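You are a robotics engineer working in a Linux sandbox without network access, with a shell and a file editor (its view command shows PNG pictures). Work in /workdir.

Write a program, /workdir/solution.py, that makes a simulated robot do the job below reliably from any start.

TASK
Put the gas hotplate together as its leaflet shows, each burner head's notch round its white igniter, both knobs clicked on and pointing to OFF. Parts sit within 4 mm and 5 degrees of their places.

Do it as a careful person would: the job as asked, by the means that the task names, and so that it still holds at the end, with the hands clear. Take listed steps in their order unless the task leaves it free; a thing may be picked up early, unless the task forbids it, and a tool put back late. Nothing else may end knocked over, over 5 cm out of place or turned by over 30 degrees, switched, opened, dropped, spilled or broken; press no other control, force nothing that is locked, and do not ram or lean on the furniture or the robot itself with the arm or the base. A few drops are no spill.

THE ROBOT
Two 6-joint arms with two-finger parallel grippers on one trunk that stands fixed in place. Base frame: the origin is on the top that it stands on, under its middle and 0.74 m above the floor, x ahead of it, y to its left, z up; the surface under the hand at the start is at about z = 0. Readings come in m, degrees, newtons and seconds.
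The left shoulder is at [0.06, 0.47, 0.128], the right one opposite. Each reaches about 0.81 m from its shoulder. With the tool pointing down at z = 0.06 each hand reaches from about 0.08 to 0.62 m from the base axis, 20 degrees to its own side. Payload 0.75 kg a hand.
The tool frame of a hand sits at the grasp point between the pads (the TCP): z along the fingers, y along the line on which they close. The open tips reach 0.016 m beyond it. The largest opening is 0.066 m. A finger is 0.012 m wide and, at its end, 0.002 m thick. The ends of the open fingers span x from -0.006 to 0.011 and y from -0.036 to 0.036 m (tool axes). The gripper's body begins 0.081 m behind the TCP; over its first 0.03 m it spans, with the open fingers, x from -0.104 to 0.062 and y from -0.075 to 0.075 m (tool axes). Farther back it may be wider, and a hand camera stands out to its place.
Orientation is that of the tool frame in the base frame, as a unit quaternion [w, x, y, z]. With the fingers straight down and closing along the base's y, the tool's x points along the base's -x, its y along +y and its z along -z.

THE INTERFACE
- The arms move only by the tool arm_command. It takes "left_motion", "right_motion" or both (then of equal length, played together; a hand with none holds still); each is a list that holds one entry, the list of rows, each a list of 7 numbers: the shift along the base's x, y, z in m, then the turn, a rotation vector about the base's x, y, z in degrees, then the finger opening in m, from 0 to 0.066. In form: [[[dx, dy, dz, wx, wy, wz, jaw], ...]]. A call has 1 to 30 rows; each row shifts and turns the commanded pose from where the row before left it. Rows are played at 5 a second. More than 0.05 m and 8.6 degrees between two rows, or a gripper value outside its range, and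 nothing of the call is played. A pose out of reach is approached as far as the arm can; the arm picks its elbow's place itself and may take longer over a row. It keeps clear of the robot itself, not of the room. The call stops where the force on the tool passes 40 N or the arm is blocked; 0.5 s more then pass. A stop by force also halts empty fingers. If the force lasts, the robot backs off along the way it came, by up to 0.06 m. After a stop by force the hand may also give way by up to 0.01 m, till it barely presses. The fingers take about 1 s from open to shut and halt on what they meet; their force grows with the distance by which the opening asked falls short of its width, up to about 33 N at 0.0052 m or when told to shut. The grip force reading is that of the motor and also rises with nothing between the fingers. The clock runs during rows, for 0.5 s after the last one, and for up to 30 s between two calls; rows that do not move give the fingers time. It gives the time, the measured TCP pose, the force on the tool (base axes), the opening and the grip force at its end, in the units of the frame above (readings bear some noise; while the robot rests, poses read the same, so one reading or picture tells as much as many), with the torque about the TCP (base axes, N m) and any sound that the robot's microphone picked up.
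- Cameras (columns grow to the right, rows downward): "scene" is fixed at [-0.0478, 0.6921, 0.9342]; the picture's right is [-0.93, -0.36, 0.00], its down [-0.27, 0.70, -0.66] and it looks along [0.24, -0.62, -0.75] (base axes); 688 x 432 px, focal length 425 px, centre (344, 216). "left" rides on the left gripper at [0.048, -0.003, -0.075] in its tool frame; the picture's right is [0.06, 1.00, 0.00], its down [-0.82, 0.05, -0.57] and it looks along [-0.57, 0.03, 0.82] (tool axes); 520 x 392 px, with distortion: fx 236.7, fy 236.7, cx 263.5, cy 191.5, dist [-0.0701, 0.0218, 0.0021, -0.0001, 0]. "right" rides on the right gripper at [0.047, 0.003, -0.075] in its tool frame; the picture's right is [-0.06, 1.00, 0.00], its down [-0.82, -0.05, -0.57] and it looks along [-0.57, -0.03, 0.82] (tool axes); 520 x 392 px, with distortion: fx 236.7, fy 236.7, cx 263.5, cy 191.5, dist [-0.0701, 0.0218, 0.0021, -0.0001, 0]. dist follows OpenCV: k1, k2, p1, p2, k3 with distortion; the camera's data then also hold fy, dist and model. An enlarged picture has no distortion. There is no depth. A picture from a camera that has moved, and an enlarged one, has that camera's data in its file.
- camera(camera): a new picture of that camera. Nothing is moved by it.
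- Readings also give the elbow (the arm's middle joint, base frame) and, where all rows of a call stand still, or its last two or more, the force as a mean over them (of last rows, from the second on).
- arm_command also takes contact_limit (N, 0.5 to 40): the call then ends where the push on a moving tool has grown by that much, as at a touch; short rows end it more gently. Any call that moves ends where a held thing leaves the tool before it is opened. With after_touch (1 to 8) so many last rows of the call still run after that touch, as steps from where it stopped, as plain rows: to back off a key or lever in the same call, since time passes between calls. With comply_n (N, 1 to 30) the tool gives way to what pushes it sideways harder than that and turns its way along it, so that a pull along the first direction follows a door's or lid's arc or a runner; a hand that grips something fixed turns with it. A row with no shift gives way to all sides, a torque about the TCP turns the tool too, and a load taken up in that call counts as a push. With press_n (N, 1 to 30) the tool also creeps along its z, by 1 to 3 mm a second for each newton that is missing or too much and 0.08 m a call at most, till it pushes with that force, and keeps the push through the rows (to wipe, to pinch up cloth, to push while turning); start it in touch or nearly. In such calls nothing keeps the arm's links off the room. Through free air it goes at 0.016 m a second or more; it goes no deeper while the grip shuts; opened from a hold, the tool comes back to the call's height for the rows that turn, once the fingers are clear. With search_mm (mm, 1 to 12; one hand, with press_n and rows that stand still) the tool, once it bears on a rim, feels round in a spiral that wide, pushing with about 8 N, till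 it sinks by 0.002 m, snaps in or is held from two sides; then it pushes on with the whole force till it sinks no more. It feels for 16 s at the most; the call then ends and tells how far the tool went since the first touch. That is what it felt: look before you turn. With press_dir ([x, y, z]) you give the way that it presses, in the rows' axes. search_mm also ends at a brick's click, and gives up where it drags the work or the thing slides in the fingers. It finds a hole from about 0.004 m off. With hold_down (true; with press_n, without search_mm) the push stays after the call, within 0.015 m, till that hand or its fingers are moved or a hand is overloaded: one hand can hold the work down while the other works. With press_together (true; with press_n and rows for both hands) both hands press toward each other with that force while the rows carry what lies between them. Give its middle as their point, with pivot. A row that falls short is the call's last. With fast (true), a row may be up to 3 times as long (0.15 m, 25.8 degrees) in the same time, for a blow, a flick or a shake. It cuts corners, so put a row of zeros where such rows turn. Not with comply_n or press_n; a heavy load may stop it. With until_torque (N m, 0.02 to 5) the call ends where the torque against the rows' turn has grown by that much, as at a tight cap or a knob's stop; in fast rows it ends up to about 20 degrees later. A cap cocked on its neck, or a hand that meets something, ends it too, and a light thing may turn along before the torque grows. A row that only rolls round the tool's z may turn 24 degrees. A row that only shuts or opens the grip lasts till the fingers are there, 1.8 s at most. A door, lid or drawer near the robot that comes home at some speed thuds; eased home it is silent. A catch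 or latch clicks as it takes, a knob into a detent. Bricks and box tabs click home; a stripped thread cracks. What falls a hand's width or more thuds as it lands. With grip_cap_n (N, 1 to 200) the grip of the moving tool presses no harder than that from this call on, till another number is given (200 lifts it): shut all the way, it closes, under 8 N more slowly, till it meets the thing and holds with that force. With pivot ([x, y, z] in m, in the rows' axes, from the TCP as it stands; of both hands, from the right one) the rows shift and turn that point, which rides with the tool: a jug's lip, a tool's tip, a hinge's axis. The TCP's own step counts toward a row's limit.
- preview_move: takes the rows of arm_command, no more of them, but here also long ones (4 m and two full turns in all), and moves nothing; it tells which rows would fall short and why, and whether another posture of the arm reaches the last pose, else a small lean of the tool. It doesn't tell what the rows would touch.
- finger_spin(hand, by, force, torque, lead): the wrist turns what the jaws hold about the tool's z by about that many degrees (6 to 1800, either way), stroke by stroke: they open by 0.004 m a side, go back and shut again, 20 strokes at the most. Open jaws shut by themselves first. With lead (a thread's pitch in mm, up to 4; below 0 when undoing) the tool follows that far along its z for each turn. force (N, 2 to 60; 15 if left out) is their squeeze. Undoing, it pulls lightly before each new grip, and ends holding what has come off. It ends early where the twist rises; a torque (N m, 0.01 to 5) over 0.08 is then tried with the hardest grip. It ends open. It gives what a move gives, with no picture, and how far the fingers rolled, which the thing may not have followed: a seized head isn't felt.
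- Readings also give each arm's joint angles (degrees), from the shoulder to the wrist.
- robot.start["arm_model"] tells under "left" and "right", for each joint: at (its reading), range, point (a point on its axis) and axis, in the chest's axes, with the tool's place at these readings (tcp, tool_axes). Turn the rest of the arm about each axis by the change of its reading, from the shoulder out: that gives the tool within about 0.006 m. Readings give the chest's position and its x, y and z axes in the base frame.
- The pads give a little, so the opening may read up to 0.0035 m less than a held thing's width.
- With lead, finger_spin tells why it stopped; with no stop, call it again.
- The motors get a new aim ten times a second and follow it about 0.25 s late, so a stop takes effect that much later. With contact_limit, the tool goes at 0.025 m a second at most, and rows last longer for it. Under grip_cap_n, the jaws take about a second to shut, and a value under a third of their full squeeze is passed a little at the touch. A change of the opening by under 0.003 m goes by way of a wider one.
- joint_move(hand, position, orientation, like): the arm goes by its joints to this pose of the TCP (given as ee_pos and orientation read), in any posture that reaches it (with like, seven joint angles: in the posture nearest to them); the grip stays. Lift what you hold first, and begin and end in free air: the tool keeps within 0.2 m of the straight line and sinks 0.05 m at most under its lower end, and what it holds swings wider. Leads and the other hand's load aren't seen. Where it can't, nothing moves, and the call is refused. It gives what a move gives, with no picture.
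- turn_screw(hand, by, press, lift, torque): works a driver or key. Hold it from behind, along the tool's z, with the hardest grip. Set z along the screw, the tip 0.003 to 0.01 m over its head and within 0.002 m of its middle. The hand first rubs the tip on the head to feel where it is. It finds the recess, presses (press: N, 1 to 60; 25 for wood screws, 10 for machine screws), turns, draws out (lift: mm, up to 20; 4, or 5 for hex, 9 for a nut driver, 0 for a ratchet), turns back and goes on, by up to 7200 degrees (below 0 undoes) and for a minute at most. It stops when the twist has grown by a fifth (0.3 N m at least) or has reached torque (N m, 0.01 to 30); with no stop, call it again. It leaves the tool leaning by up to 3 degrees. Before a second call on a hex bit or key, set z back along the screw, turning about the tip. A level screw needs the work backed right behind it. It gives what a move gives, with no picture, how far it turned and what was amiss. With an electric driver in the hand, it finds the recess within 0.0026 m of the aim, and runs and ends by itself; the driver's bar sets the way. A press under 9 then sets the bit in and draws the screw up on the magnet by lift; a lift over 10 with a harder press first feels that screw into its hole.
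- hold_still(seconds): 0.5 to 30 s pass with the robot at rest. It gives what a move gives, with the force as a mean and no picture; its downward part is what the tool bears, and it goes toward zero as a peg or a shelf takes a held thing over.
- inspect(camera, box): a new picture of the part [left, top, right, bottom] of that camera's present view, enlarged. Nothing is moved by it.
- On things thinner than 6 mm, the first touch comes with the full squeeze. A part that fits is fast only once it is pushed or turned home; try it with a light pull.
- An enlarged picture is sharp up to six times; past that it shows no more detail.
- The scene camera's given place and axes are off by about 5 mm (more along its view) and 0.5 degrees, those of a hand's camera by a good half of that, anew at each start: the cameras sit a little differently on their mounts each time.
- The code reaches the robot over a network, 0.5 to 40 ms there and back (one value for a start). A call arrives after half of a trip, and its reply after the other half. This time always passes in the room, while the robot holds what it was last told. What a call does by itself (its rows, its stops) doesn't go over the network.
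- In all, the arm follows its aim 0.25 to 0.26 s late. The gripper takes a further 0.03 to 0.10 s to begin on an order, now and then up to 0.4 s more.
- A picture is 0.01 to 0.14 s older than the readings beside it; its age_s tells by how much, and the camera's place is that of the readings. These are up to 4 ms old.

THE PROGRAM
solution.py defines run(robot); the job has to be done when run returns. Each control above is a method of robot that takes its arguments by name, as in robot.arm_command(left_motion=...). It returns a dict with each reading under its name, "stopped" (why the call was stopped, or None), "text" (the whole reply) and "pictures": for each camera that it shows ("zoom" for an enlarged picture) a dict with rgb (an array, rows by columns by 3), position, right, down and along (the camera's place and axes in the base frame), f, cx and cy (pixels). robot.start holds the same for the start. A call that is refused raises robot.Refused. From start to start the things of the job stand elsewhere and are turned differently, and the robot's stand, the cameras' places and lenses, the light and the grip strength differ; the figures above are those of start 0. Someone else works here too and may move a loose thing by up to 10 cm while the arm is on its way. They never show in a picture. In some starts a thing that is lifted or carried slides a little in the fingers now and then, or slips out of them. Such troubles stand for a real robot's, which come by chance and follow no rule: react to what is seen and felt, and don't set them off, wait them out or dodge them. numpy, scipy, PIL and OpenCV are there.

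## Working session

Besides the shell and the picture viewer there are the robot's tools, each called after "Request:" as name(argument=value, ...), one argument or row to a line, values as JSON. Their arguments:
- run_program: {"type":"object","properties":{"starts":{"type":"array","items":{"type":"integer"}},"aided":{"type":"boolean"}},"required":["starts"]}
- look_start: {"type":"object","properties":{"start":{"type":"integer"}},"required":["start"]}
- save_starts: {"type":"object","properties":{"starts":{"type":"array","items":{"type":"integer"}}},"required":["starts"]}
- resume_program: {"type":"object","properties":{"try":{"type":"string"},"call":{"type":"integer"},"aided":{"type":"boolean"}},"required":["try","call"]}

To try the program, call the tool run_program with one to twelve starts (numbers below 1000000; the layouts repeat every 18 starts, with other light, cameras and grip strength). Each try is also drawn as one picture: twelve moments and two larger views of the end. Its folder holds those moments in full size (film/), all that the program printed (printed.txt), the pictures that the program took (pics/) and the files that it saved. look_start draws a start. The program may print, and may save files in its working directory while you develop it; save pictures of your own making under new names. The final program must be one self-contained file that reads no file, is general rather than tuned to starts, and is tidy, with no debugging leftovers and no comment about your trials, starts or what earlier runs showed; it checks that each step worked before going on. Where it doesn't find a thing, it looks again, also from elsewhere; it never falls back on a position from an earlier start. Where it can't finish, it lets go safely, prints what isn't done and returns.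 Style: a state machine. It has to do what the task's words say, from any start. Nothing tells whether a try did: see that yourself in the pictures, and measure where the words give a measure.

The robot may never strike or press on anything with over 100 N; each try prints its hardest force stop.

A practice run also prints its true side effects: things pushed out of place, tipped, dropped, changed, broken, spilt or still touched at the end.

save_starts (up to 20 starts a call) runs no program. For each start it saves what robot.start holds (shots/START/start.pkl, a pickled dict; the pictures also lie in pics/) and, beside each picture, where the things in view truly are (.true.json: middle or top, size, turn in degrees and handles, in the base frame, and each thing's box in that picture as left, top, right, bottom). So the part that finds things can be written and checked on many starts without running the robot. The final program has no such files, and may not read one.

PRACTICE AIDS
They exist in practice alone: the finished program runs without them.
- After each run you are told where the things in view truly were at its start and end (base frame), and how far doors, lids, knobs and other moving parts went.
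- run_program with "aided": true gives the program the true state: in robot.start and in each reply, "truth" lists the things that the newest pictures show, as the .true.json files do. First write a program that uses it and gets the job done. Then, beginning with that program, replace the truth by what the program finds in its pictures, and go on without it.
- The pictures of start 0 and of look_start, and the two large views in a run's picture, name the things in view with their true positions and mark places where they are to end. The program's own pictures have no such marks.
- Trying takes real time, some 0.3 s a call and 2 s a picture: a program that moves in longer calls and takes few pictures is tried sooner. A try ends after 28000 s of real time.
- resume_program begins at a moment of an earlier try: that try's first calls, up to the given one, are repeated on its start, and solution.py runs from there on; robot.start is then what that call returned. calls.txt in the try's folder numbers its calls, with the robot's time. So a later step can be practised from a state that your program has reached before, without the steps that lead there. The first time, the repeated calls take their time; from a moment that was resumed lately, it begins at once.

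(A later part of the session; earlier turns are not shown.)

View /workdir/pics/m1.png

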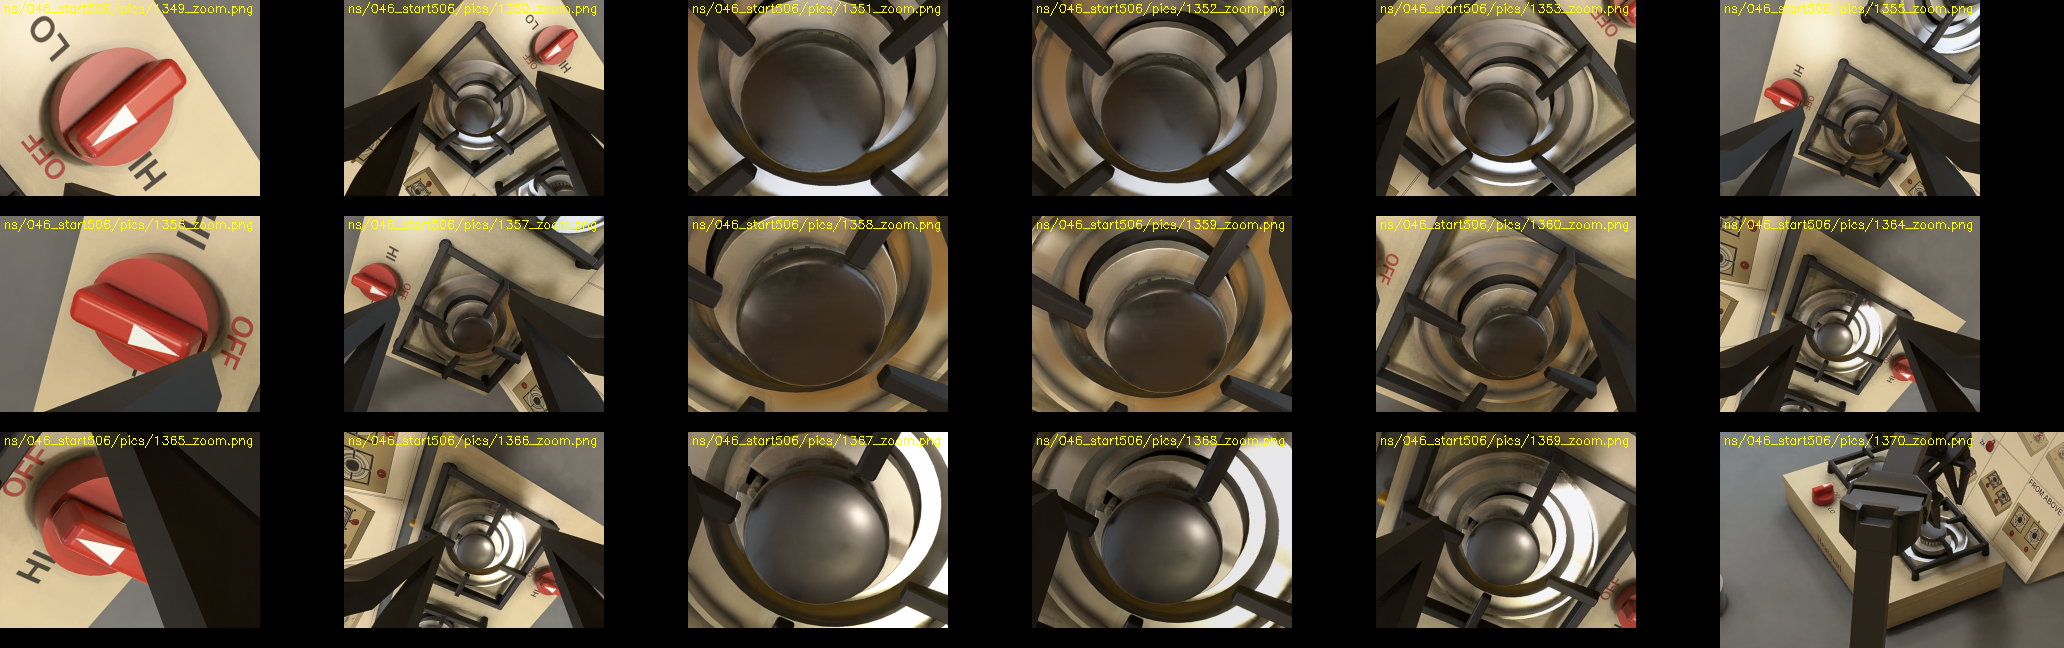

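```bash
cd /workdir; sed -n 420,900p solution.py
```

```text
    @property
    def marked(self):
        """The shape with no edges but those that tell which way it points."""
        return Shape([self.marks], self.shape.solid, [])


GRIPPER_BODY = np.vstack([block(np.linspace(-104, 62, 6), np.linspace(-75, 75, 6), (-81, -120)),
                          block((40, 70), (-25, 0, 25), (-62,))])
PLATE = plate_shape()
PLATE_PLAN = [rectangle(-141, 81, -181, 181, 0, 6), circle(46, 0, 70, (0, BURNER_Y)),
              circle(46, 0, 70, (0, -BURNER_Y))]
LEAFLET = leaflet_shape()
PAN = Kind("drip pan", pan_shape(), [circle(58, 19, 90), circle(43.4, 12, 50), circle(32, 2, 50)],
           radius=58, height=20, period=0, seat=(0, -11), entry=15, guided=-7, play=1.2,
           holds=[Hold((0, 56.7, 14.3), yaw, 2.5, 16, step=15) for yaw in (0, 180)])
HEAD = Kind("burner head", head_shape(),
            [circle(30, 8, 80), circle(19.5, 19, 30), circle(15.5, 19, 30), circle(9.5, 12, 24)],
            radius=30, height=20, period=360, seat=(0, -2.3), entry=15, guided=7.5, play=0.6,
            holds=[Hold((0, 0, 10.8), 180, 39, 54, step=15)], marks=notch_edges(8.8))
CAP = Kind("burner cap", cap_shape(), [circle(22.2, 11, 80)],
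           radius=22, height=15, period=0, seat=(0, 12.8), entry=18, guided=16.5, play=0.6,
           holds=[Hold((0, 0, 4), 0, 44, 60, step=15)])
GRATE = Kind("grate", grate_shape(),
             [fourfold(line((x, -56, 26), (x, 56, 26), 30)) for x in (59, 67)]
             + [fourfold(line((28, y, 39), (56, y, 39), 10)) for y in (3, -3)],
             radius=96, height=42, period=90, seat=(0, -7.5), entry=0, guided=-1.5, play=0.6,
             holds=[Hold((0, 46.7, 28.3), yaw, 39, 52, step=90, cant=5) for yaw in (0, 180)]
             + [Hold((60.5, 60.5, 15), yaw, 18.5, 32, step=90, cost=8) for yaw in (-45, 135)])
KNOB = Kind("knob", knob_shape(), [circle(19.3, 8, 60)],
            radius=19, height=27, period=360, seat=(STEM_X, 1.5), entry=13, guided=11, play=0.5,
            holds=[Hold((0, 0, 14.2), 0, 10.5, 26, step=180),
                   Hold((0, 0, 3.5), 0, 38, 50, step=15, cost=3)], marks=pointer_edges())
LEAFLET_ORDER = (PAN, HEAD, CAP, GRATE, KNOB)


# --------------------------------------------------------------------------
# Pictures, and fitting shapes to them
# --------------------------------------------------------------------------

def camera_frame(picture):
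    axes = np.array([picture["right"], picture["down"], picture["along"]], float).T
    return pose(1000 * np.array(picture["position"]), turn(*turn_of(axes)))


def toned(rgb):
    """Colours on a scale that gives dark things as much contrast as bright ones."""
    return 100 * np.log(rgb.astype(np.float32) + 30)


def edge_field(tone, blur=1.0, faint=1.0):
    """Sharp edges as doubled-angle direction vectors of length up to one."""
    detail = cv2.GaussianBlur(tone, (0, 0), blur) - 0.8 * cv2.GaussianBlur(tone, (0, 0), 3 * blur)
    gx = cv2.Sobel(detail, cv2.CV_32F, 1, 0, scale=1 / 8)
    gy = cv2.Sobel(detail, cv2.CV_32F, 0, 1, scale=1 / 8)
    xx, yy, xy = (cv2.transform(product, np.full((1, 3), 1 / 3))
                  for product in (gx * gx, gy * gy, gx * gy))
    strongest = cv2.dilate(xx + yy, np.ones((3, 3), np.uint8))
    scale = np.sqrt((xx + yy) * strongest) + faint ** 2
    return np.dstack([(xx - yy) / scale, 2 * xy / scale])


def match(field, pixels, normals):
    """For each shift (as a place in the field), how well the edges at pixels + shift agree."""
    pixels = np.round(pixels).astype(int)
    low = np.minimum(pixels.min(0), 0)
    high = np.maximum(pixels.max(0), 0)
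    stencil = np.zeros((*(high - low + 1)[::-1], 2), np.float32)
    nx, ny = normals.T
    np.add.at(stencil, (pixels[:, 1] - low[1], pixels[:, 0] - low[0]),
              np.c_[nx * nx - ny * ny, 2 * nx * ny] / len(pixels))
    padded = cv2.copyMakeBorder(field, -low[1], high[1], -low[0], high[0], cv2.BORDER_CONSTANT)
    return cv2.matchTemplate(padded, stencil, cv2.TM_CCORR)


class View:
    """An undistorted picture, its camera's pose and a mask of what is in the way."""

    def __init__(self, picture, frame):
        self.rgb = np.ascontiguousarray(picture["rgb"], np.uint8)
        self.tone = toned(self.rgb)
        self.smooth = cv2.GaussianBlur(np.sqrt(self.rgb.astype(np.float32) + 20) * 20, (0, 0), 0.7)
        self.f = float(picture["f"])
        self.centre = np.array([picture["cx"], picture["cy"]]) - 0.5
        self.size = np.array(self.rgb.shape[1::-1])
        self.frame = frame
        self.hidden = np.zeros(self.rgb.shape[:2], np.uint8)

    def local(self, points):
        return (np.asarray(points, float) - self.frame[:3, 3]) @ self.frame[:3, :3]

    def project(self, points):
        local = self.local(points)
        return self.centre + self.f * local[..., :2] / np.maximum(local[..., 2:], 1.0)

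    def project_plane(self, plane, grid):
        """The pixels of a grid of (x, y) on a plane."""
        lens = np.array([[self.f, 0, self.centre[0]], [0, self.f, self.centre[1]], [0, 0, 1]])
        scaled = cv2.transform(grid, lens @ (inv(self.frame) @ plane)[:3, [0, 1, 3]])
        return scaled[..., :2] / np.maximum(scaled[..., 2:], 1.0)

    def scale_at(self, point):
        """Pixels per mm."""
        return self.f / max(self.local(point)[2], 30.0)

    def on_level(self, pixels, z):
        """Where the rays through the pixels meet the level z."""
        pixels = np.atleast_2d(pixels)
        rays = np.c_[(pixels - self.centre) / self.f, np.ones(len(pixels))] @ self.frame[:3, :3].T
        return self.frame[:3, 3] + rays * (z - self.frame[2, 3]) / np.minimum(rays[:, 2:], -1e-3)

    def silhouette(self, hulls, frame):
        mask = np.zeros_like(self.hidden)
        for hull in hulls:
            points = apply(frame, hull)
            points = points[self.local(points)[:, 2] > 8]
            if len(points) > 2:
                pixels = np.round(self.project(points)).astype(np.int32)
                cv2.fillConvexPoly(mask, cv2.convexHull(pixels), 1)
        return mask

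    def hide(self, hulls, frame, margin=2.0):
        """Masks what a thing covers, and margin mm round it."""
        clear = cv2.distanceTransform(1 - self.silhouette(hulls, frame), cv2.DIST_L2, 3)
        self.hidden[clear < 2 + margin * self.scale_at(frame[:3, 3])] = 1

    def free(self, pixels):
        """Which of the pixels are in the picture and not masked."""
        (cols, rows), (width, height) = np.moveaxis(pixels, -1, 0), self.size
        inside = (cols > 3) & (rows > 3) & (cols < width - 4) & (rows < height - 4)
        spot = tuple(np.where(inside, values + 0.5, 0).astype(int) for values in (rows, cols))
        return inside & (self.hidden[spot] == 0)

    def sample(self, image, pixels):
        return cv2.remap(image, pixels.astype(np.float32), None, cv2.INTER_LINEAR,
                         borderMode=cv2.BORDER_REPLICATE)

    def outline(self, shape, frame):
        """The edge samples that can be seen: their numbers, places, pixels and normals."""
        eye = apply(inv(frame), self.frame[:3, 3])
        points, tangents = shape.contour(eye)
        pixels = self.project(apply(frame, points))
        index = np.flatnonzero(self.free(pixels))
        index = index[shape.shows(points[index], eye)]
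        points, pixels = points[index], pixels[index]
        along = unit(self.project(apply(frame, points + 0.1 * tangents[index])) - pixels)
        return index, points, pixels, along[:, ::-1] * [1, -1]

    def edges_across(self, pixels, normals, reach):
        """Offsets along each normal at which an edge may lie, and how clear each is (0 to 1)."""
        steps = np.arange(-reach - 4, reach + 5)
        across = pixels[:, None] + steps[:, None] * normals[:, None]
        along = (normals[:, ::-1] * [1, -1])[:, None]
        strips = [self.sample(self.smooth, across + k * along) for k in (-1.5, 0, 1.5)]
        profile = sum(strips) / 3
        slope = norm(profile[:, 2:] - profile[:, :-2], axis=2) / 2
        skew = norm(strips[2] - strips[0], axis=2)[:, 4:-4] / 3
        before, here, after = slope[:, 2:-4], slope[:, 3:-3], slope[:, 4:-2]
        rise = here - np.minimum(slope[:, :-6], slope[:, 6:])
        peak = (here >= before) & (here > after) & (skew < 0.5 * here + 0.5) & (rise > 0.4 * here)
        offset = steps[4:-4] + 0.5 * (after - before) / np.maximum(2 * here - before - after, 1e-3)
        clarity = np.clip((rise - 0.8) / 2.5, 0, 1) * peak * self.free(across[:, 4:-4])
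        return np.where(peak, offset, 0), clarity

    def slide(self, shape, frame, reach):
        """The frame shifted across the view by up to reach mm to where the edges agree best."""
        _, points, pixels, normals = self.outline(shape, frame)
        if len(points) < 12:
            return frame, 0.0
        scale = self.scale_at(apply(frame, points.mean(0)))
        shrink = min(1.0, 1.2 / scale)
        size = tuple(np.round(self.size * shrink).astype(int))
        field = edge_field(cv2.resize(self.tone, size, interpolation=cv2.INTER_AREA))
        field[cv2.resize(self.hidden, size, interpolation=cv2.INTER_NEAREST) > 0] = 0
        middle = np.round(pixels.mean(0) * shrink)
        score = match(field, (pixels + 0.5) * shrink - 0.5 - middle, normals)
        score = cv2.GaussianBlur(score, (0, 0), 0.8)
        rows, cols = np.indices(score.shape)
        score[np.hypot(cols - middle[0], rows - middle[1]) > reach * scale * shrink] = -1
        _, best, _, spot = cv2.minMaxLoc(score)
        shift = self.frame[:3, :2] @ (spot - middle) / (scale * shrink)
        return pose(shift) @ frame, best


class Fit:
    """The pose at which a shape lies on the edges in some views.

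    guess and spread (standard deviations of its shift and turn) hold what the
    edges leave open; slack is how far (mm) an edge may be from its start.
    """

    def __init__(self, views, shape, guess, spread, slack=2.0, start=None):
        self.frame = guess if start is None else start
        self.support, self.count, self.info = 0.0, 0, np.zeros((6, 6))
        prior = np.diag(1 / np.square(np.array(spread, float)))
        for stage in (1.0, 0.6, 0.35, 0.2, 0.0, 0.0):
            found = [self._search(view, shape, slack * stage) for view in views]
            found = [edges for edges in found if edges]
            if not found:
                self.support, self.count = 0.0, 0
                return
            for _ in range(4):
                rows, miss, weight, hit = map(np.concatenate, zip(*map(self._equations, found)))
                self.info = rows.T @ (rows * weight[:, None])
                pull = rows.T @ (weight * miss) - prior @ between(guess, self.frame)
                self.frame = moved(self.frame, np.linalg.solve(self.info + prior, pull))
            self.support, self.count = float(hit.mean()), len(hit)

    def _search(self, view, shape, slack):
        _, points, pixels, normals = view.outline(shape, self.frame)
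        if len(points) < 12:
            return None
        scale = view.scale_at(apply(self.frame, points.mean(0)))
        width = max(slack * scale, 0.15 * scale, 0.8)
        offset, clarity = view.edges_across(pixels, normals, int(2.5 * width) + 2)
        return view, points, pixels, normals, offset, clarity, width

    def _equations(self, found):
        view, points, pixels, normals, offset, clarity, width = found
        places = apply(self.frame, points)
        now = view.project(places)
        apart = offset - np.sum((now - pixels) * normals, axis=1, keepdims=True)
        likely = clarity * np.exp(-0.5 * (apart / width) ** 2)
        total = likely.sum(1)
        inward = -np.sum(normals * (now - view.centre), axis=1) / view.f
        slope = np.c_[normals, inward] @ view.frame[:3, :3].T * view.f / view.local(places)[:, 2:]
        rows = np.c_[slope, np.radians(np.cross(places - self.frame[:3, 3], slope))]
        miss = (likely * apart).sum(1) / (total + 1e-9)
        return rows, miss, total / (total + 0.15) / width ** 2, likely.max(1) > 0.25


# --------------------------------------------------------------------------
# The arms
# --------------------------------------------------------------------------

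class Chain:
    """Kinematics of one arm, from the robot's own description of it."""

    def __init__(self, model, chest):
        self.used = [k for k, (low, high) in enumerate(model["range"]) if high > low]
        self.rest = np.array(model["at"])[self.used]
        self.limits = np.array(model["range"])[self.used]
        self.points = apply(chest, 1000 * np.array(model["point"])[self.used])
        self.axes = unit(np.array(model["axis"])[self.used] @ chest[:3, :3].T)
        axes = turn(*turn_of(np.array(model["tool_axes"]).T))
        self.tool = chest @ pose(1000 * np.array(model["tcp"]), axes)

    def forward(self, joints):
        """Tool pose, its change per degree of each joint, and the places of the joints."""
        turns = Rotation.from_rotvec(self.axes * (joints - self.rest)[:, None], degrees=True)
        rot, at = np.eye(3), np.zeros(3)
        points, axes = np.zeros((2, 6, 3))
        for k, own in enumerate(turns.as_matrix()):
            points[k], axes[k] = rot @ self.points[k] + at, rot @ self.axes[k]
            rot = rot @ own
            at = points[k] - rot @ self.points[k]
        tool = pose(at, rot) @ self.tool
        return tool, np.c_[np.radians(np.cross(axes, tool[:3, 3] - points)), axes].T, points

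    def solve(self, tool, joints):
        """Joint angles near the given ones that reach the pose, or None."""
        for _ in range(30):
            now, jacobian, _ = self.forward(joints)
            step = between(now, tool)
            if norm(step) < 0.01:
                return joints
            change = np.linalg.solve(jacobian.T @ jacobian + 1e-4 * np.eye(6), jacobian.T @ step)
            joints = joints + change * min(1, 20 / np.abs(change).max())
        return None

    def room(self, joints):
        """Degrees left to the nearest end of a joint's range."""
        if joints is None:
            return -180.0
        return min((joints - self.limits[:, 0]).min(), (self.limits[:, 1] - joints).min())


class Trouble(Exception):
    """A step has not worked."""


class Stuck(Trouble):
    """Something holds the hand down."""


class Arm:
    """One arm with its camera. Poses given and taken are the true ones, not the read ones."""

    FRICTION = np.array([0.12, 1.0, 0.35, 0.1, 0.2, 0.12])   # degrees that each joint trails
    HEAVY = np.array([False, True, True, False, False, False])
    EASY = (10.0, 75.0, 0.0, 95.0, 0.0)    # the outer five joints with the hand down at half reach
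    OPEN = 66.0

    def __init__(self, robot, side):
        self.robot, self.side = robot, side
        start = robot.start
        chest = pose(1000 * np.array(start["chest position"]),
                     turn(*turn_of(np.array(start["chest axes"]).T)))
        self.chain = Chain(start["arm_model"][side], chest)
        self.shoulder = self.chain.points[1]
        self.offsets = np.zeros(6)    # true less read joint angles
        self.fix = np.eye(4)          # what the offsets leave over at the place of work
        self.lag = np.zeros(6)        # commanded less read joint angles, apart from the sag
        self.grip = None              # pose of what is held, in the tool's frame
        self.unloaded = None          # upward force on the way down, while nothing bears the tool
        self.jaw = self.OPEN
        self.sounds = ""
        self._take(start)
        self.lens = start["pictures"][side]
        self.given_mount = inv(self.chain.forward(self.joints)[0]) @ camera_frame(self.lens)
        self.mount = self.given_mount

    def _take(self, reply):
        def reading(name):
            return np.array(reply[f"{self.side}_{name}"], float)

        read = pose(1000 * reading("ee_pos"),
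                    Rotation.from_quat(np.roll(reading("orientation"), -1)).as_matrix())
        rough = reading("joint angles")[self.chain.used]
        fine = self.chain.solve(read, rough)
        self.joints = rough if fine is None else fine
        self.gap = 1000 * float(reading("finger_gap"))
        self.force = reading("mean force" if f"{self.side}_mean force" in reply else "force")

    @property
    def tool(self):
        return self.tool_at(self.joints)

    def tool_at(self, joints):
        return self.fix @ self.chain.forward(joints + self.offsets)[0]

    def hulls(self):
        """Boxes round the arm's links, for masking it in pictures."""
        tool, _, joints = self.chain.forward(self.joints)
        knots, cube = [joints[0], joints[2], joints[4], tool[:3, 3]], block(*[(-45, 45)] * 3)
        return [np.vstack([a + cube, b + cube]) for a, b in zip(knots, knots[1:])]

    def outward(self, point):
        """Heading from the shoulder to a point."""
        return heading(np.asarray(point)[:2] - self.shoulder[:2])

    def drawn_in(self, tool, radius):
        """The pose brought to within a radius of the shoulder, and within reach."""
        out = (tool[:3, 3] - self.shoulder) * (1, 1, 0)
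        for pull in max(norm(out) - radius, 0) + np.arange(0, 200, 8):
            nearer = pose(-pull * unit(out)) @ tool
            if self.room(nearer) > 2:
                return nearer
        return tool

    def posture(self, tool):
        """Read joint angles, with elbow and wrist up, for a true pose; None if there are none."""
        chain, tool = self.chain, inv(self.fix) @ tool
        swing = wrap(self.outward(tool[:3, 3]) - self.outward(chain.tool[:3, 3]))
        joints = np.r_[chain.rest[0] + swing * chain.axes[0, 2], self.EASY]
        now, jacobian, _ = chain.forward(joints)
        joints[5] += wrap(yaw_of(tool) - yaw_of(now)) * jacobian[5, 5]
        joints = chain.solve(tool, joints)
        return None if joints is None else wrap(joints - self.offsets)

    def room(self, tool):
        """Degrees that the joints have left at a pose, a straight elbow counting as an end."""
        joints = self.posture(tool)
        return -180.0 if joints is None else min(self.chain.room(joints), (joints[2] - 28) / 2)

    def route(self, goals, speed=40.0):
        """Joint angles on the way through the poses, going round the shoulder."""
        path = [self.joints]
        for goal in goals:
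            path += self._leg(path[-1], goal, speed)
        return path

    def move(self, *goals, speed=40.0):
        """Goes through the poses; a joint that turns back is led by its friction."""
        path = self.route(goals, speed)
        lag, aims = self.lag, [self.joints + self.lag]
        for before, after in zip(path, path[1:]):
            way = np.sign(after - before)
            missing = np.maximum(self.FRICTION - lag * way, 0)
            lead = way * missing * np.minimum(1, np.abs(after - before) / 0.15)
            lag = lag + lead
            if len(aims) == 1 and np.abs(lead).max() > 0.5:
                aims.append(before + lag)
            aims.append(after + lag)
        self._play(aims)
        wanted, short = path[-1] - path[0], path[-1] - self.joints
        followed = (short * np.sign(wanted) < 0.4 * np.abs(wanted)) & (np.abs(wanted) > 0.08)
        self.lag = np.clip(np.where(followed, lag, self.lag), -self.FRICTION, self.FRICTION)

    def _leg(self, first, goal, speed):
        last = self.posture(goal)
        if self.chain.room(last) < 1.5:
            raise Trouble("a pose is out of reach")
        start, end = (self.chain.forward(joints)[0] for joints in (first, last))
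        polar = np.array([[norm(p[:2] - self.shoulder[:2]), self.outward(p), p[2]]
                          for p in (start[:3, 3], end[:3, 3])])
        count = max(norm(end[:3, 3] - start[:3, 3]) / speed, np.abs(last - first).max() / 7)
        path = [first]
        for share in np.linspace(0, 1, int(1.5 * count) + 2)[1:-1]:
            share = share * share * (3 - 2 * share)
            radius, angle, z = polar[0] + share * (polar[1] - polar[0])
            at = np.r_[self.shoulder[:2], z] + turn(z=angle) @ (radius, 0, 0)
            blend = first + share * (last - first)
            joints = self.chain.solve(pose(at, self.chain.forward(blend)[0][:3, :3]), blend)
            path.append(joints if self.chain.room(joints) > 1.5 else blend)
        return path[1:] + [last]

    def _sag(self, joints):
        """Degrees by which the arm's weight bends each joint."""
        tool, _, points = self.chain.forward(joints)
        wrist, tip = (norm(point[:2] - self.shoulder[:2]) for point in (points[4], tool[:3, 3]))
        return np.array([0, wrist / 420, 0.3, 0, (tip - wrist) / 230, 0])

    def _play(self, aims, rest=2):
        """Plays commanded joint angles, the first being the present ones, as rows."""
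        tools = [self.chain.forward(aim - self._sag(aim))[0] for aim in aims]
        rows = []
        for before, after in zip(tools, tools[1:]):
            step = between(before, after)
            parts = int(max(norm(step[:3]) / 49, norm(step[3:]) / 8.4)) + 1
            rows += [np.r_[step[:3] / 1000, step[3:]] / parts] * parts
        rows = [[*map(float, row), self.jaw / 1000] for row in rows + [np.zeros(6)] * rest]
        for first in range(0, len(rows), 30):
            motion = {f"{self.side}_motion": [rows[first:first + 30]]}
            reply = self.robot.arm_command(**motion)
            self._take(reply)
            self.sounds += str(reply.get("heard", ""))
            stop = reply["stopped"] or next((key for key in reply if "out of reach" in key), None)
            if stop:
                self.lag = np.zeros(6)
                raise Trouble(stop)
        self.lag = aims[-1] - self.joints

    def ease(self):
        """Takes the command back up till the tool bears only lightly."""
        for _ in range(10):
            if self.force[2] - self.unloaded > 3.5:
                lag, jacobian = self.lag, self.chain.forward(self.joints)[1]
                up = np.linalg.solve(jacobian, (0, 0, 1.2, 0, 0, 0))
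                self._play([self.joints + lag, self.joints + lag + up])
                self.lag = lag

    def set_jaw(self, opening):
        self.jaw = float(np.clip(opening, 0, self.OPEN))
        self._play([self.joints + self.lag], rest=4)

    def _tip(self):
        """The point that counts, in the tool's frame: the held part's foot, else the fingertips."""
        return pose(FINGERTIP if self.grip is None else self.grip[:3, 3])

    def miss(self, goal):
        """The step from the tip to where it is when the tool is at a pose."""
        return between(self.tool @ self._tip(), goal @ self._tip())

    def nudge(self, goal, drop=0.0):
        """A small step toward a pose, taken sideways by the light joints and down by drop."""
        tool = self.tool
        jacobian = self.chain.forward(self.joints + self.offsets)[1]
        rows = jacobian.copy()
        rows[:3] += np.cross(np.radians(jacobian[3:].T), tool[:3, :3] @ self._tip()[:3, 3]).T
        weights = np.array([1, 1, 0.05, 0.5, 0.5, 1])
        rows *= weights[:, None]
        effort = np.diag(np.where(self.HEAVY, 30, 0.2))
        sideways = np.linalg.solve(rows.T @ rows + effort ** 2,
                                   rows.T @ (weights * self.miss(goal) * [1, 1, 0, 1, 1, 1]))
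        self.move(raised(moved(tool, 0.8 * jacobian @ sideways), -drop))

    def settle(self, goal, within, nudges=8):
        """Nudges the tool till it is over or under the pose."""
        for _ in range(nudges):
            miss = self.miss(goal)
            if norm(miss[:2]) < within and abs(miss[5]) < 0.6 * within:
                return
            self.nudge(goal)

    def approach(self, goal, within):
        """Comes down to a pose through free air, by ever shorter steps."""
        for _ in range(12):
            above = -self.miss(goal)[2]
            if above > 9:
                self.move(raised(goal, 0.3 * above + 2))
            elif above > 0.7:
```

```bash
cd /workdir; sed -n 900,1480p solution.py
```

```text
            elif above > 0.7:
                self.nudge(goal, min(above, 0.6 * above + 0.6))
            if self.force[2] > 14:
                self.unloaded = 0.0
                self.ease()
                raise Trouble("something is in the way of the hand")
        self.settle(goal, within)
        self.unloaded = None

    def lower(self, goal, push, steer_to=np.inf):
        """Feels its way down toward a pose till something bears push newtons.

        The tool is steered while it is over steer_to mm above the pose, and is then left to
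        whatever guides it.
        """
        if self.unloaded is None:
            self.unloaded = self.force[2]
        sinking, heights = True, [np.inf] * 12
        for _ in range(120):
            above, borne = -self.miss(goal)[2], self.force[2] - self.unloaded
            if borne > push + 2 * sinking or above < 0.3 or heights[-12] - above < 1.5:
                break
            heights.append(above)
            drop = min(above, 1.8)
            if above > steer_to and borne < 2.5:
                self.nudge(goal, drop)
            else:
                self.move(raised(self.tool, -drop))
            sinking = above + self.miss(goal)[2] > 0.75 * drop
            if sinking and abs(self.force[2] - self.unloaded) < 3:
                self.unloaded += 0.4 * (self.force[2] - self.unloaded)
        self.ease()

    def rise(self, height, pull=15):
        """Goes straight up, at first by short steps that take up the friction without straying.

        Gives up where the tool stays put under a pull of so many newtons.
        """
        start, done = self.tool, 0.0
        self.unloaded = None
        for _ in range(25):
            self.move(raised(start, min(1.7 * max(done, 0) + 2, height)))
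            before, done = done, self.tool[2, 3] - start[2, 3]
            if done > height - 1.5:
                return
            if done - before < 0.7 and self.force[2] < -pull:
                break
        for _ in range(8):
            if self.force[2] < -4:
                self.move(raised(self.tool, -1))
        raise Stuck("the hand does not come up")

    def let_down(self):
        """Lowers what is held straight down till something bears it."""
        if self.grip is not None:
            self.lower(raised(self.tool, -apply(self.tool, FINGERTIP)[2]), push=4)

    def let_go(self):
        self.grip = None
        if self.jaw < self.gap + 3 < self.OPEN:
            self.set_jaw(self.gap + 14)

    def look(self, points=None, box=None):
        """A view enlarged on some points or a box of pixels, with the fingers masked."""
        if box is None:
            box = box_round(View(self.lens, self.tool @ self.mount), points)
        picture = self.robot.inspect(camera=self.side, box=box)["pictures"]["zoom"]
        view = View(picture, self.tool @ self.mount)
        view.hide(finger_shape(self.gap).hulls, self.tool, margin=1.0)
        return view


def box_round(view, points):
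    """The box of pixels that holds what the view can show of the points."""
    low, high = np.zeros(2), view.size
    if points is not None:
        pixels = view.project(points)
        low = np.clip(pixels.min(0), 0, view.size - view.size / 6)
        high = np.clip(pixels.max(0), low + view.size / 6, view.size)
    return [int(value) for value in (*low, *high)]


# --------------------------------------------------------------------------
# Finding and measuring things
# --------------------------------------------------------------------------

WORKTOP = np.array([[-80.0, -720.0], [800.0, 720.0]])
LYING = (10, 10, 2, 0.3, 0.3, 6)    # spread of a pose that rests on a level
LOOSE = (4, 4, 4, 4, 4, 4)          # spread of a pose that may be askew
SEATED = (2, 2, 1, 1, 1, 3)         # spread of a pose that has only its play


class Overhead:
    """A view redrawn as seen square to a plane, in which to search for outlines that lie flat."""

    def __init__(self, view, grain, plane, low, high):
        self.view, self.grain, self.plane, self.fields = view, grain, plane, {}
        self.grid = np.dstack(np.meshgrid(*[np.arange(a, b, grain, dtype=np.float32)
                                            for a, b in zip(low, high)]))
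        scale = view.scale_at(view.on_level(view.size / 2, plane[2, 3])[0])
        self.tone = cv2.GaussianBlur(view.tone, (0, 0), max(0.4 * grain * scale, 0.3))

    @classmethod
    def of_worktop(cls, view, grain):
        seen = view.on_level(block((0, view.size[0]), (0, view.size[1]), (0,))[:, :2], 0)
        seen = np.vstack([seen, view.on_level(view.project(seen), 110)])[:, :2]
        low = np.clip(seen.min(0), WORKTOP[0], WORKTOP[1] - 50)
        return cls(view, grain, np.eye(4), low, np.clip(seen.max(0), low + 50, WORKTOP[1]))

    def field(self, z):
        if z not in self.fields:
            view = self.view
            pixels = view.project_plane(self.plane @ pose((0, 0, z)), self.grid)
            field = edge_field(view.sample(self.tone, pixels))
            self.fields[z] = field * view.free(pixels)[..., None]
        return self.fields[z]

    def search(self, plan, level, yaws, least, count):
        """Up to count (score, pose) of an outline that stands on a level, best first."""
        plan = np.vstack(plan)
        best = np.full(self.grid.shape[:2], -1, np.float32)
        best_yaw = np.zeros_like(best)
        for yaw in yaws:
            rot, score = turn(z=yaw)[:2, :2], 0
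            for z in np.unique(plan[:, 2]):
                edges = plan[plan[:, 2] == z]
                normals = (edges[:, 3:5] @ rot.T)[:, ::-1] * [1, -1]
                score += len(edges) / len(plan) * match(
                    self.field(level + z), edges[:, :2] @ rot.T / self.grain, normals)
            score = cv2.GaussianBlur(score, (0, 0), 0.7)
            best_yaw[score > best] = yaw
            best = np.maximum(best, score)
        found = []
        while len(found) < count and best.max() > least:
            _, score, _, (col, row) = cv2.minMaxLoc(best)
            place = pose((*self.grid[row, col], level), turn(z=best_yaw[row, col]))
            found.append((score, self.plane @ place))
            cv2.circle(best, (col, row), int(np.abs(plan[:, :2]).max() / self.grain), -1, -1)
        return found


def search_askew(view, kind, near, reach):
    """Poses, the likeliest first, in which a part may lie at any slant and height near a place."""
    grain = min(kind.radius / 15, 2.4)
    half = np.full(2, reach + kind.radius)
    yaws = range(0, 90, 5) if kind is GRATE else (0,)
    found = []
    for slant in range(0, 34 if kind is GRATE else 56, 11):
        for bearing in np.linspace(0, 360, max(slant // 2, 1), endpoint=False):
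            plane = pose((*near[:2], 50), turn(z=bearing) @ turn(y=slant))
            overhead = Overhead(view, grain, plane, -half, half)
            depth = 50 + 0.7 * reach * np.sin(np.radians(slant))
            for level in np.arange(-depth, depth, 13).round():
                found += overhead.search(kind.plan, level, yaws, 0.15, 3)
    return [frame for _, frame in sorted(found, key=lambda entry: -entry[0])]


def around(kind, frame, margin):
    """Points that enclose a part."""
    return apply(frame, drum(kind.radius + margin, 0, kind.height))


def redness(view, frame):
    """The share of red where a knob's skirt would be."""
    pixels = view.project(apply(frame, circle(13, 12, 24)[:, :3]))
    red, green, blue = view.sample(view.rgb, pixels[None])[0].astype(float).T
    free = view.free(pixels)
    return np.sum((red > 1.9 * np.maximum(green, blue)) & free) / max(free.sum(), 1)


def facing(view, kind, frame):
    """The frame turned about its axis to where the part's marks show best."""
    width = max(0.6 * view.scale_at(frame[:3, 3]), 1.0)

    def score(turned):
        _, points, pixels, normals = view.outline(kind.marked, turned)
        if not len(points):
            return 0.0
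        offset, clarity = view.edges_across(pixels, normals, int(2 * width) + 1)
        return (clarity * np.exp(-0.5 * (offset / width) ** 2)).max(1).sum()

    return max((frame @ pose(rot=turn(z=yaw)) for yaw in range(0, 360, 3)), key=score)


def measure(view, kind, guess, reach, spread, turned=False):
    """Fits a part that is within reach mm of a guess; if turned, it may point any way."""
    fits = []
    if not kind.period:
        spread = (*spread[:5], 0.01)
    for start in (guess, view.slide(kind.shape, guess, reach)[0]):
        middle = apply(start, (0, 0, kind.height / 2))
        level = apply(guess, (0, 0, kind.height / 2))[2]
        start = pose(view.on_level(view.project(middle), level)[0] - middle) @ start
        if turned and kind.marks is not None:
            centred = Fit([view], kind.shape, start, spread).frame
            start = facing(view, kind, centred)
        fits.append(Fit([view], kind.shape, start, spread))
    best = max(fits, key=lambda fit: fit.support).frame
    ray = best[:3, 3] - view.frame[:3, 3]
    for start in (guess, pose(-0.03 * ray) @ best, pose(0.03 * ray) @ best):
        fits.append(Fit([view], kind.shape, start, spread, slack=0.5))
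    return max(fits, key=lambda fit: fit.support)


def measure_tipped(view, kind, guess, reach, pivot):
    """Fits a part that may have tipped about a pivot: far about its y, less so about its x."""
    best = measure(view, kind, guess, reach, LOOSE)
    near, far = np.arange(-20, 21, 5), np.arange(30, 61, 10)
    for swing in sorted(block(near, np.r_[near, far, -far], (0,)), key=norm)[1:]:
        if best.support > 0.74:
            break
        fit = measure(view, kind, pivot @ pose(rot=turn(*swing)) @ inv(pivot) @ guess, 6, LOOSE)
        if fit.support > best.support + 0.05 and fit.count > 50:
            best = fit
    return best


def measure_seated(view, kind, guess):
    """Fits a part that has been seated; also tells whether the view shows which way it points."""
    marked = kind.marks is not None and len(view.outline(kind.marked, guess)[1]) >= 12
    fits = [measure(view, kind, guess @ pose(rot=turn(z=twist)), 4 * kind.play, SEATED)
            for twist in ((0, -4, 4) if marked else (0,))]
    return max(fits, key=lambda fit: fit.support + 0.03 * (fit is fits[0])), marked


def measure_load(arm, kind):
    """Measures how a part sits in a hand, where it may have slid or swung; gives the view."""
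    view = arm.look(around(kind, arm.tool @ arm.grip, 8))
    fit = measure_tipped(view, kind, arm.tool @ arm.grip, 8, arm.tool @ pose(FINGERTIP - (0, 0, 3)))
    if fit.support < 0.6:
        return None
    arm.grip = inv(arm.tool) @ fit.frame
    return view


def measure_fingers(sights):
    """The pose of the fingers on which their (view, shape) at several openings agree, or None."""
    def fits_from(start):
        return [Fit([view], shape, np.eye(4), (5, 5, 5, 0.1, 0.1, 0.3), 0.6, start)
                for view, shape in sights]

    starts = [view.slide(shape, pose(depth * view.frame[:3, 2]), 14)[0]
              for view, shape in sights for depth in range(-15, 16, 3)]
    fits = max(map(fits_from, starts), key=lambda fits: sum(fit.support for fit in fits))
    shifts = np.array([between(np.eye(4), fit.frame) for fit in fits])
    if min(fit.support for fit in fits) < 0.75 or np.ptp(shifts, axis=0).max() > 4:
        return None
    return moved(np.eye(4), np.median(shifts, axis=0))


def in_place(kind, frame, seat, most_twist):
    """Whether a part's pose is that of its seat. Glare on its rim can make it seem too low."""
    off = frame[:3, 3] - seat[:3, 3]
    twist = abs(wrap(yaw_of(frame) - yaw_of(seat), kind.period)) if kind.period else 0
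    return (norm(off[:2]) < 3.3 and -5.5 < off[2] < 2.2 and twist < most_twist
            and tilt_of(frame) < (6 if kind is CAP else 4))


def believable(view, kind, fit):
    """Whether a fit has found a part of this kind, seen well enough to be sure."""
    eye = view.frame[:3, 3] - fit.frame[:3, 3]
    in_view = view.free(view.project(around(kind, fit.frame, 0))).mean()
    if fit.count < (60 if in_view > 0.6 else 200) or unit(eye)[2] < 0.55:
        return False
    return fit.support > 0.68 and (redness(view, fit.frame) > 0.5) == (kind is KNOB)


# --------------------------------------------------------------------------
# What is known of the worktop
# --------------------------------------------------------------------------

AHEAD = [60, 0, 460, 300]    # the part of a hand's picture that the fingers leave fairly free


@dataclass(eq=False)
class Part:
    kind: Kind
    frame: np.ndarray
    burner: int = 0    # 1 or -1 once it sits on the left or the right burner

    @property
    def lies_flat(self):
        """Whether it lies level on the worktop."""
        return self.frame[2, 3] < 8 and tilt_of(self.frame) < 5


class Bench:
    """The hotplate, the leaflet, the parts, and the cameras' ways of finding them."""

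    def __init__(self, robot):
        self.robot = robot
        self.arms = [Arm(robot, side) for side in ("left", "right")]
        self.lens = robot.start["pictures"]["scene"]
        self.scene_frame = camera_frame(self.lens)
        self.scene_agrees = False    # whether the scene camera has been matched to the hands'
        self.plate = self.leaflet = None
        self.parts = []
        self.hints = []      # (kind, place) at which a lacking part may be
        self.mishaps = []    # poses of the tool at which something went wrong

    def scene(self, points=None):
        """The scene camera's view, enlarged on some points."""
        box = box_round(View(self.lens, self.scene_frame), points)
        picture = self.robot.inspect(camera="scene", box=box)["pictures"]["zoom"]
        view = View(picture, self.scene_frame)
        for arm in self.arms:
            view.hide(arm.hulls(), np.eye(4))
        return view

    def clearance(self, points, but=None):
        """How far the points stay from everything but the worktop and one part."""
        things = [(part.kind.shape, part.frame) for part in self.parts if part is not but]
        things += [(PLATE, self.plate), (LEAFLET, self.leaflet)]
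        distances = [shape.solid(*apply(inv(frame), points).T).min()
                     for shape, frame in things if frame is not None]
        return min([stand_clearance(points), *distances])

    def travel(self, arm, goal, load=None):
        """Takes the hand over a pose by the lowest way that keeps it and its load clear."""
        cargo = apply(arm.grip, load.kind.shape.points) if load else [FINGERTIP]
        points = np.vstack([hand_points(arm.gap), cargo])
        start, ways = arm.tool, []
        for level in (45, 70, 95, 110, 125, 160, 200):
            ends = [raised(end, max(level - apply(end, points)[:, 2].min(), 0))
                    for end in (start, goal)]
            for radius in (None, 480, 400, 300):
                way = [arm.drawn_in(end, np.inf) for end in ends]
                way[1:1] = [arm.drawn_in(end, radius) for end in ends if radius]
                if min(map(arm.room, way)) < 2:
                    continue
                path = arm.route(way, 25)[len(arm.route(way[:1], 25)) - 1:]
                swept = np.array([apply(arm.tool_at(joints), points) for joints in path])
                ways.append((min(self.clearance(swept, load),
                                 shoulder_clearance(swept[:, -len(cargo):]) + 12), way))
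                if ways[-1][0] > 18:
                    break
            if ways and ways[-1][0] > 18:
                break
        if not ways or max(clear for clear, _ in ways) < 3:
            raise Trouble("no clear way for the hand")
        best = max(clear for clear, _ in ways)
        way = next(way for clear, way in ways if clear > min(best - 2, 18))
        for _ in range(4):
            if way[0][2, 3] - arm.tool[2, 3] > 5:
                arm.move(way[0])
        arm.move(*way[1:], speed=22 if load else 40)

    def draw_out(self, arm, load):
        """Draws a part that lies under an arm's shoulder clear of it, so that it can be lifted."""
        cargo = apply(load.frame, load.kind.shape.points)
        points = np.vstack([apply(arm.tool, hand_points(arm.gap)), cargo])
        least = min(self.clearance(points, load), 4)
        shifts = [turn(z=angle) @ (length, 0, 0)
                  for length in range(0, 45, 8) for angle in range(0, 360, 20)]
        shifts.sort(key=lambda shift: norm(shift) / 20 - min(shoulder_clearance(cargo + shift), 12))
        shift = next(shift for shift in shifts if least <= self.clearance(
            np.array([points + shift / 2, points + shift]), load) + 0.1)
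        if norm(shift) and load.lies_flat:
            arm.rise(3)
            arm.move(pose(shift) @ arm.tool, speed=8)
            load.frame = pose(shift) @ load.frame

    @staticmethod
    def station(arm, angle, radius, height, pitch):
        """A pose given round the arm's shoulder, the angle counting toward the other arm."""
        rot = turn(z=-np.sign(arm.shoulder[1]) * angle)
        return pose(np.r_[arm.shoulder[:2], height] + rot @ (radius, 0, 0),
                    rot @ turn(y=-pitch) @ TOOL_DOWN)

    def park(self, arm):
        """Takes the hand up and over to its own side."""
        arm.fix = np.eye(4)
        rest = self.station(arm, -22, 340, 190, 0)
        if norm(between(arm.tool, rest)) > 30:
            self.travel(arm, rest)

    def call_on(self, arm):
        """Gives an arm the worktop to itself, and opens its hand."""
        for other in self.arms:
            if other is not arm:
                self.park(other)
        arm.fix, arm.jaw = np.eye(4), arm.OPEN

    def nearest_arms(self, point):
        return sorted(self.arms, key=lambda arm: norm(point[:2] - arm.shoulder[:2]))

    def lookouts(self, scene=True):
        """Ways to look at the middle of the worktop: the scene camera, then each hand's."""
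        if scene:
            yield self.scene
        for arm in self.arms:
            self.call_on(arm)
            self.travel(arm, self.station(arm, 60, 300, 300, 15))
            yield arm.look

    def hotplate(self, their_edges=True):
        """The shape of the hotplate with the parts that sit on it."""
        return joined(PLATE, [(part.kind.shape, inv(self.plate) @ part.frame)
                              for part in self.parts if part.burner], their_edges)

    def find_plate(self, look):
        """Searches a camera's view for the hotplate; tells whether it is found."""
        overhead = Overhead.of_worktop(look(), grain=3.5)
        for _, guess in overhead.search(PLATE_PLAN, PLATE_HEIGHT, range(0, 360, 2), 0.15, 2):
            fit = Fit([look(apply(guess, 1.08 * PLATE.hulls[0]))], self.hotplate(), guess,
                      (20, 20, 15, 3, 3, 5), slack=5)
            if fit.support > 0.5 and fit.count > 200:
                self.move_plate(pose((*fit.frame[:2, 3], PLATE_HEIGHT), turn(z=yaw_of(fit.frame))))
                return True
        return False

    def move_plate(self, frame):
        for part in self.parts:
            if part.burner:
                part.frame = frame @ inv(self.plate) @ part.frame
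        self.plate = frame

    def plate_has_moved(self):
        """Whether the scene camera shows that the hotplate has left its place."""
        if not self.scene_agrees:
            return False
        view, shape = self.scene(apply(self.plate, 1.1 * PLATE.hulls[0])), self.hotplate()
        fit = Fit([view], shape, self.plate, (10, 10, 1, 0.3, 0.3, 2), slack=4)
        shift = norm(between(self.plate, fit.frame)[:2])
        return fit.count > 250 and (fit.support < 0.4 or shift > 9)

    def find_leaflet(self, look):
        """Looks for the board behind the hotplate, so as to keep the hands off it."""
        view = look(apply(self.plate, block((80, 400), (-380, 380), (-62, 210))))
        view.hide(PLATE.hulls, self.plate)
        starts = []
        for x, y, yaw in block((130, 190), (-100, 0, 100), range(-9, 10, 3)):
            guess = self.plate @ pose((x, y, -PLATE_HEIGHT), turn(z=yaw))
            start, score = view.slide(LEAFLET, guess, 70)
            middle = apply(start, (76, 0, 132))
            shift = view.on_level(view.project(middle), 132)[0] - middle
            starts.append((score, pose(shift) @ start))
        starts.sort(key=lambda entry: -entry[0])
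        fit = max((Fit([view], LEAFLET, start, (50, 50, 0.3, 0.03, 0.03, 8), slack=10)
                   for _, start in starts[:8]), key=lambda fit: fit.support)
        if fit.support > 0.45:
            self.leaflet = fit.frame
        return fit.support > 0.45

    def sight_fingers(self, arm):
        """Corrects the camera's place on the hand by where it sees the fingertips."""
        sights = []
        for opening in (66, 45, 30):
            arm.set_jaw(opening)
            view = arm.look(apply(arm.tool, block((-8, 18), (-42, 42), (-8, 18))))
            view.frame = arm.given_mount
            view.hidden[:] = 0
            sights.append((view, finger_shape(arm.gap)))
        arm.set_jaw(arm.OPEN)
        fingers = measure_fingers(sights)
        if fingers is not None:
            arm.mount = inv(fingers) @ arm.given_mount
        return fingers is not None

    def aim(self, arm, target, distance, yaw, pitch):
        """Points a hand's camera at a place, if it can; yaw counts from straight out."""
        rot = turn(z=arm.outward(target) + yaw) @ turn(y=-pitch) @ TOOL_DOWN
        camera = pose(rot=rot) @ arm.mount
        goal = arm.drawn_in(pose(target - distance * camera[:3, 2] - camera[:3, 3], rot), np.inf)
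        if arm.room(goal) < 2 or self.clearance(apply(goal, hand_points(arm.OPEN))) < 35:
            return False
        self.travel(arm, goal)
        return True

    def sight_plate(self, arm):
        """Views the hotplate from several postures; gives (arm, joints, hotplate in camera)."""
        side = np.sign(apply(inv(self.plate), arm.shoulder)[1])
        shape, sightings, fingers_seen = self.hotplate(), [], False
        self.call_on(arm)
        for x, y, distance, yaw, pitch in (
                (-30, 30, 230, 50, -5), (-60, 0, 190, 55, -5), (-30, 60, 200, -70, -10),
                (-40, 60, 270, -10, 15), (-30, 80, 180, 0, -20), (-30, 70, 200, 120, -10),
                (-40, 70, 220, 80, 12)):
            if not self.aim(arm, apply(self.plate, (x, side * y, 0)), distance, side * yaw, pitch):
                continue
            fingers_seen = fingers_seen or self.sight_fingers(arm)
            view = arm.look(box=AHEAD)
            fits = []
            for twist in (-4, 0, 4):
                start = view.slide(shape, self.plate @ pose(rot=turn(z=twist)), 45)[0]
                fits.append(Fit([view], shape, start, (20, 20, 20, 6, 6, 6), slack=5))
            fit = max(fits, key=lambda fit: fit.support)
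            if fit.support > 0.6 and fit.count > 200:
                sightings.append((arm, arm.joints, inv(view.frame) @ fit.frame))
        self.park(arm)
        return sightings if fingers_seen else []

    def calibrate(self, sightings):
        """Solves for the joint offsets and the hotplate's pose; gives the mean miss in mm."""
        def unpack(values):
            plate = moved(self.plate, np.r_[values[:2], 0, 0, 0, values[2]])
            own = dict(zip(self.arms, values[3:].reshape(2, 12)))
            return (plate, {arm: own[arm][:6] for arm in own},
                    {arm: moved(np.eye(4), own[arm][6:]) @ arm.mount for arm in own})

        def misses(values):
            plate, offsets, mounts = unpack(values)
            return np.array([
                between(plate, arm.chain.forward(joints + offsets[arm])[0] @ mounts[arm] @ seen)
                for arm, joints, seen in sightings])

        spread = np.r_[15, 15, 2, np.tile([2, 0.7, 0.7, 4, 4, 5, 0.2, 0.2, 0.2, 0.3, 0.3, 0.2], 2)]
        noise = np.array([0.5, 0.5, 0.5, 0.15, 0.15, 0.15])
        values = least_squares(lambda v: np.r_[(misses(v) / noise).ravel(), v / spread],
                               np.zeros(len(spread)), loss="soft_l1", f_scale=2).x
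        miss = norm(misses(values)[:, :3], axis=1).mean()
        plate, offsets, mounts = unpack(values)
        self.move_plate(plate)
        for arm in self.arms:
            arm.offsets, arm.mount = offsets[arm], mounts[arm]
        return miss

    def correct_scene_camera(self):
        """Moves the scene camera so that it sees the hotplate where it is, if it sees enough."""
        self.scene_frame = camera_frame(self.lens)
        view, shape = self.scene(apply(self.plate, 1.2 * PLATE.hulls[0])), self.hotplate()
        start = view.slide(shape, self.plate, 50)[0]
        fit = Fit([view], shape, start, (20, 20, 15, 3, 3, 5), slack=5)
        if fit.support < 0.55 or fit.count < 300:
            return False

        def misses(step):
            placed = moved(self.scene_frame, step) @ inv(self.scene_frame) @ fit.frame
            return np.r_[between(self.plate, placed) / (1, 1, 1, 0.3, 0.3, 0.1),
                         step / (6, 6, 6, 0.5, 0.5, 0.5)]

        self.scene_frame = moved(self.scene_frame, least_squares(misses, np.zeros(6)).x)
        return True

    def lacking(self):
        return [kind for kind in LEAFLET_ORDER if sum(p.kind is kind for p in self.parts) < 2]

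    def taken(self, kind, frame):
        """Whether something known is already where this part would be."""
        middle = apply(frame, (0, 0, kind.height / 2))
        fixtures = [(PLATE, self.plate)] + [(LEAFLET, self.leaflet)] * (self.leaflet is not None)
        if any(shape.solid(*apply(inv(place), middle)) < 3 for shape, place in fixtures):
            return True
        if any(norm(middle[:2] - arm.shoulder[:2]) < 90 for arm in self.arms):
            return True
        return any(norm(middle[:2] - part.frame[:2, 3]) < 0.6 * max(kind.radius, part.kind.radius)
                   for part in self.parts)

    def rests(self, kind, frame, within):
        """Whether a new part at this pose would lie on something, neither afloat nor sunk in."""
        if any(part.kind is kind and norm(part.frame[:3, 3] - frame[:3, 3]) < kind.height
               for part in self.parts):
            return False
        points = apply(frame, kind.shape.points)
        lowest, clear = points[:, 2].min(), self.clearance(points)
        on_worktop = abs(lowest) < within + 4 and clear > -within
        return on_worktop or (0 < lowest < 110 and abs(clear) < within)

    def add(self, kind, frame):
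        self.parts.append(Part(kind, frame))
        self.hints = [(hinted, place) for hinted, place in self.hints
                      if hinted is not kind or norm(place[:2] - frame[:2, 3]) > 60]

    def forget(self, part, place):
        """Takes a part for lost, to be looked for near a place."""
        if part in self.parts:
            self.parts.remove(part)
            self.hints.insert(0, (part.kind, place))

    def spot(self, arm):
        """Adds the parts that a hand sees lying on the worktop, each checked in a close view."""
        view = arm.look()
        view.hide(PLATE.hulls, self.plate)
        overhead = Overhead.of_worktop(view, grain=1.25)
        for kind in (PAN, GRATE, KNOB, HEAD, CAP):
            if kind not in self.lacking():
                continue
            yaws = range(0, 90, 3) if kind is GRATE else (0,)
            for _, guess in overhead.search(kind.plan, 0, yaws, 0.25, 4):
                if kind not in self.lacking() or self.taken(kind, guess):
                    continue
```

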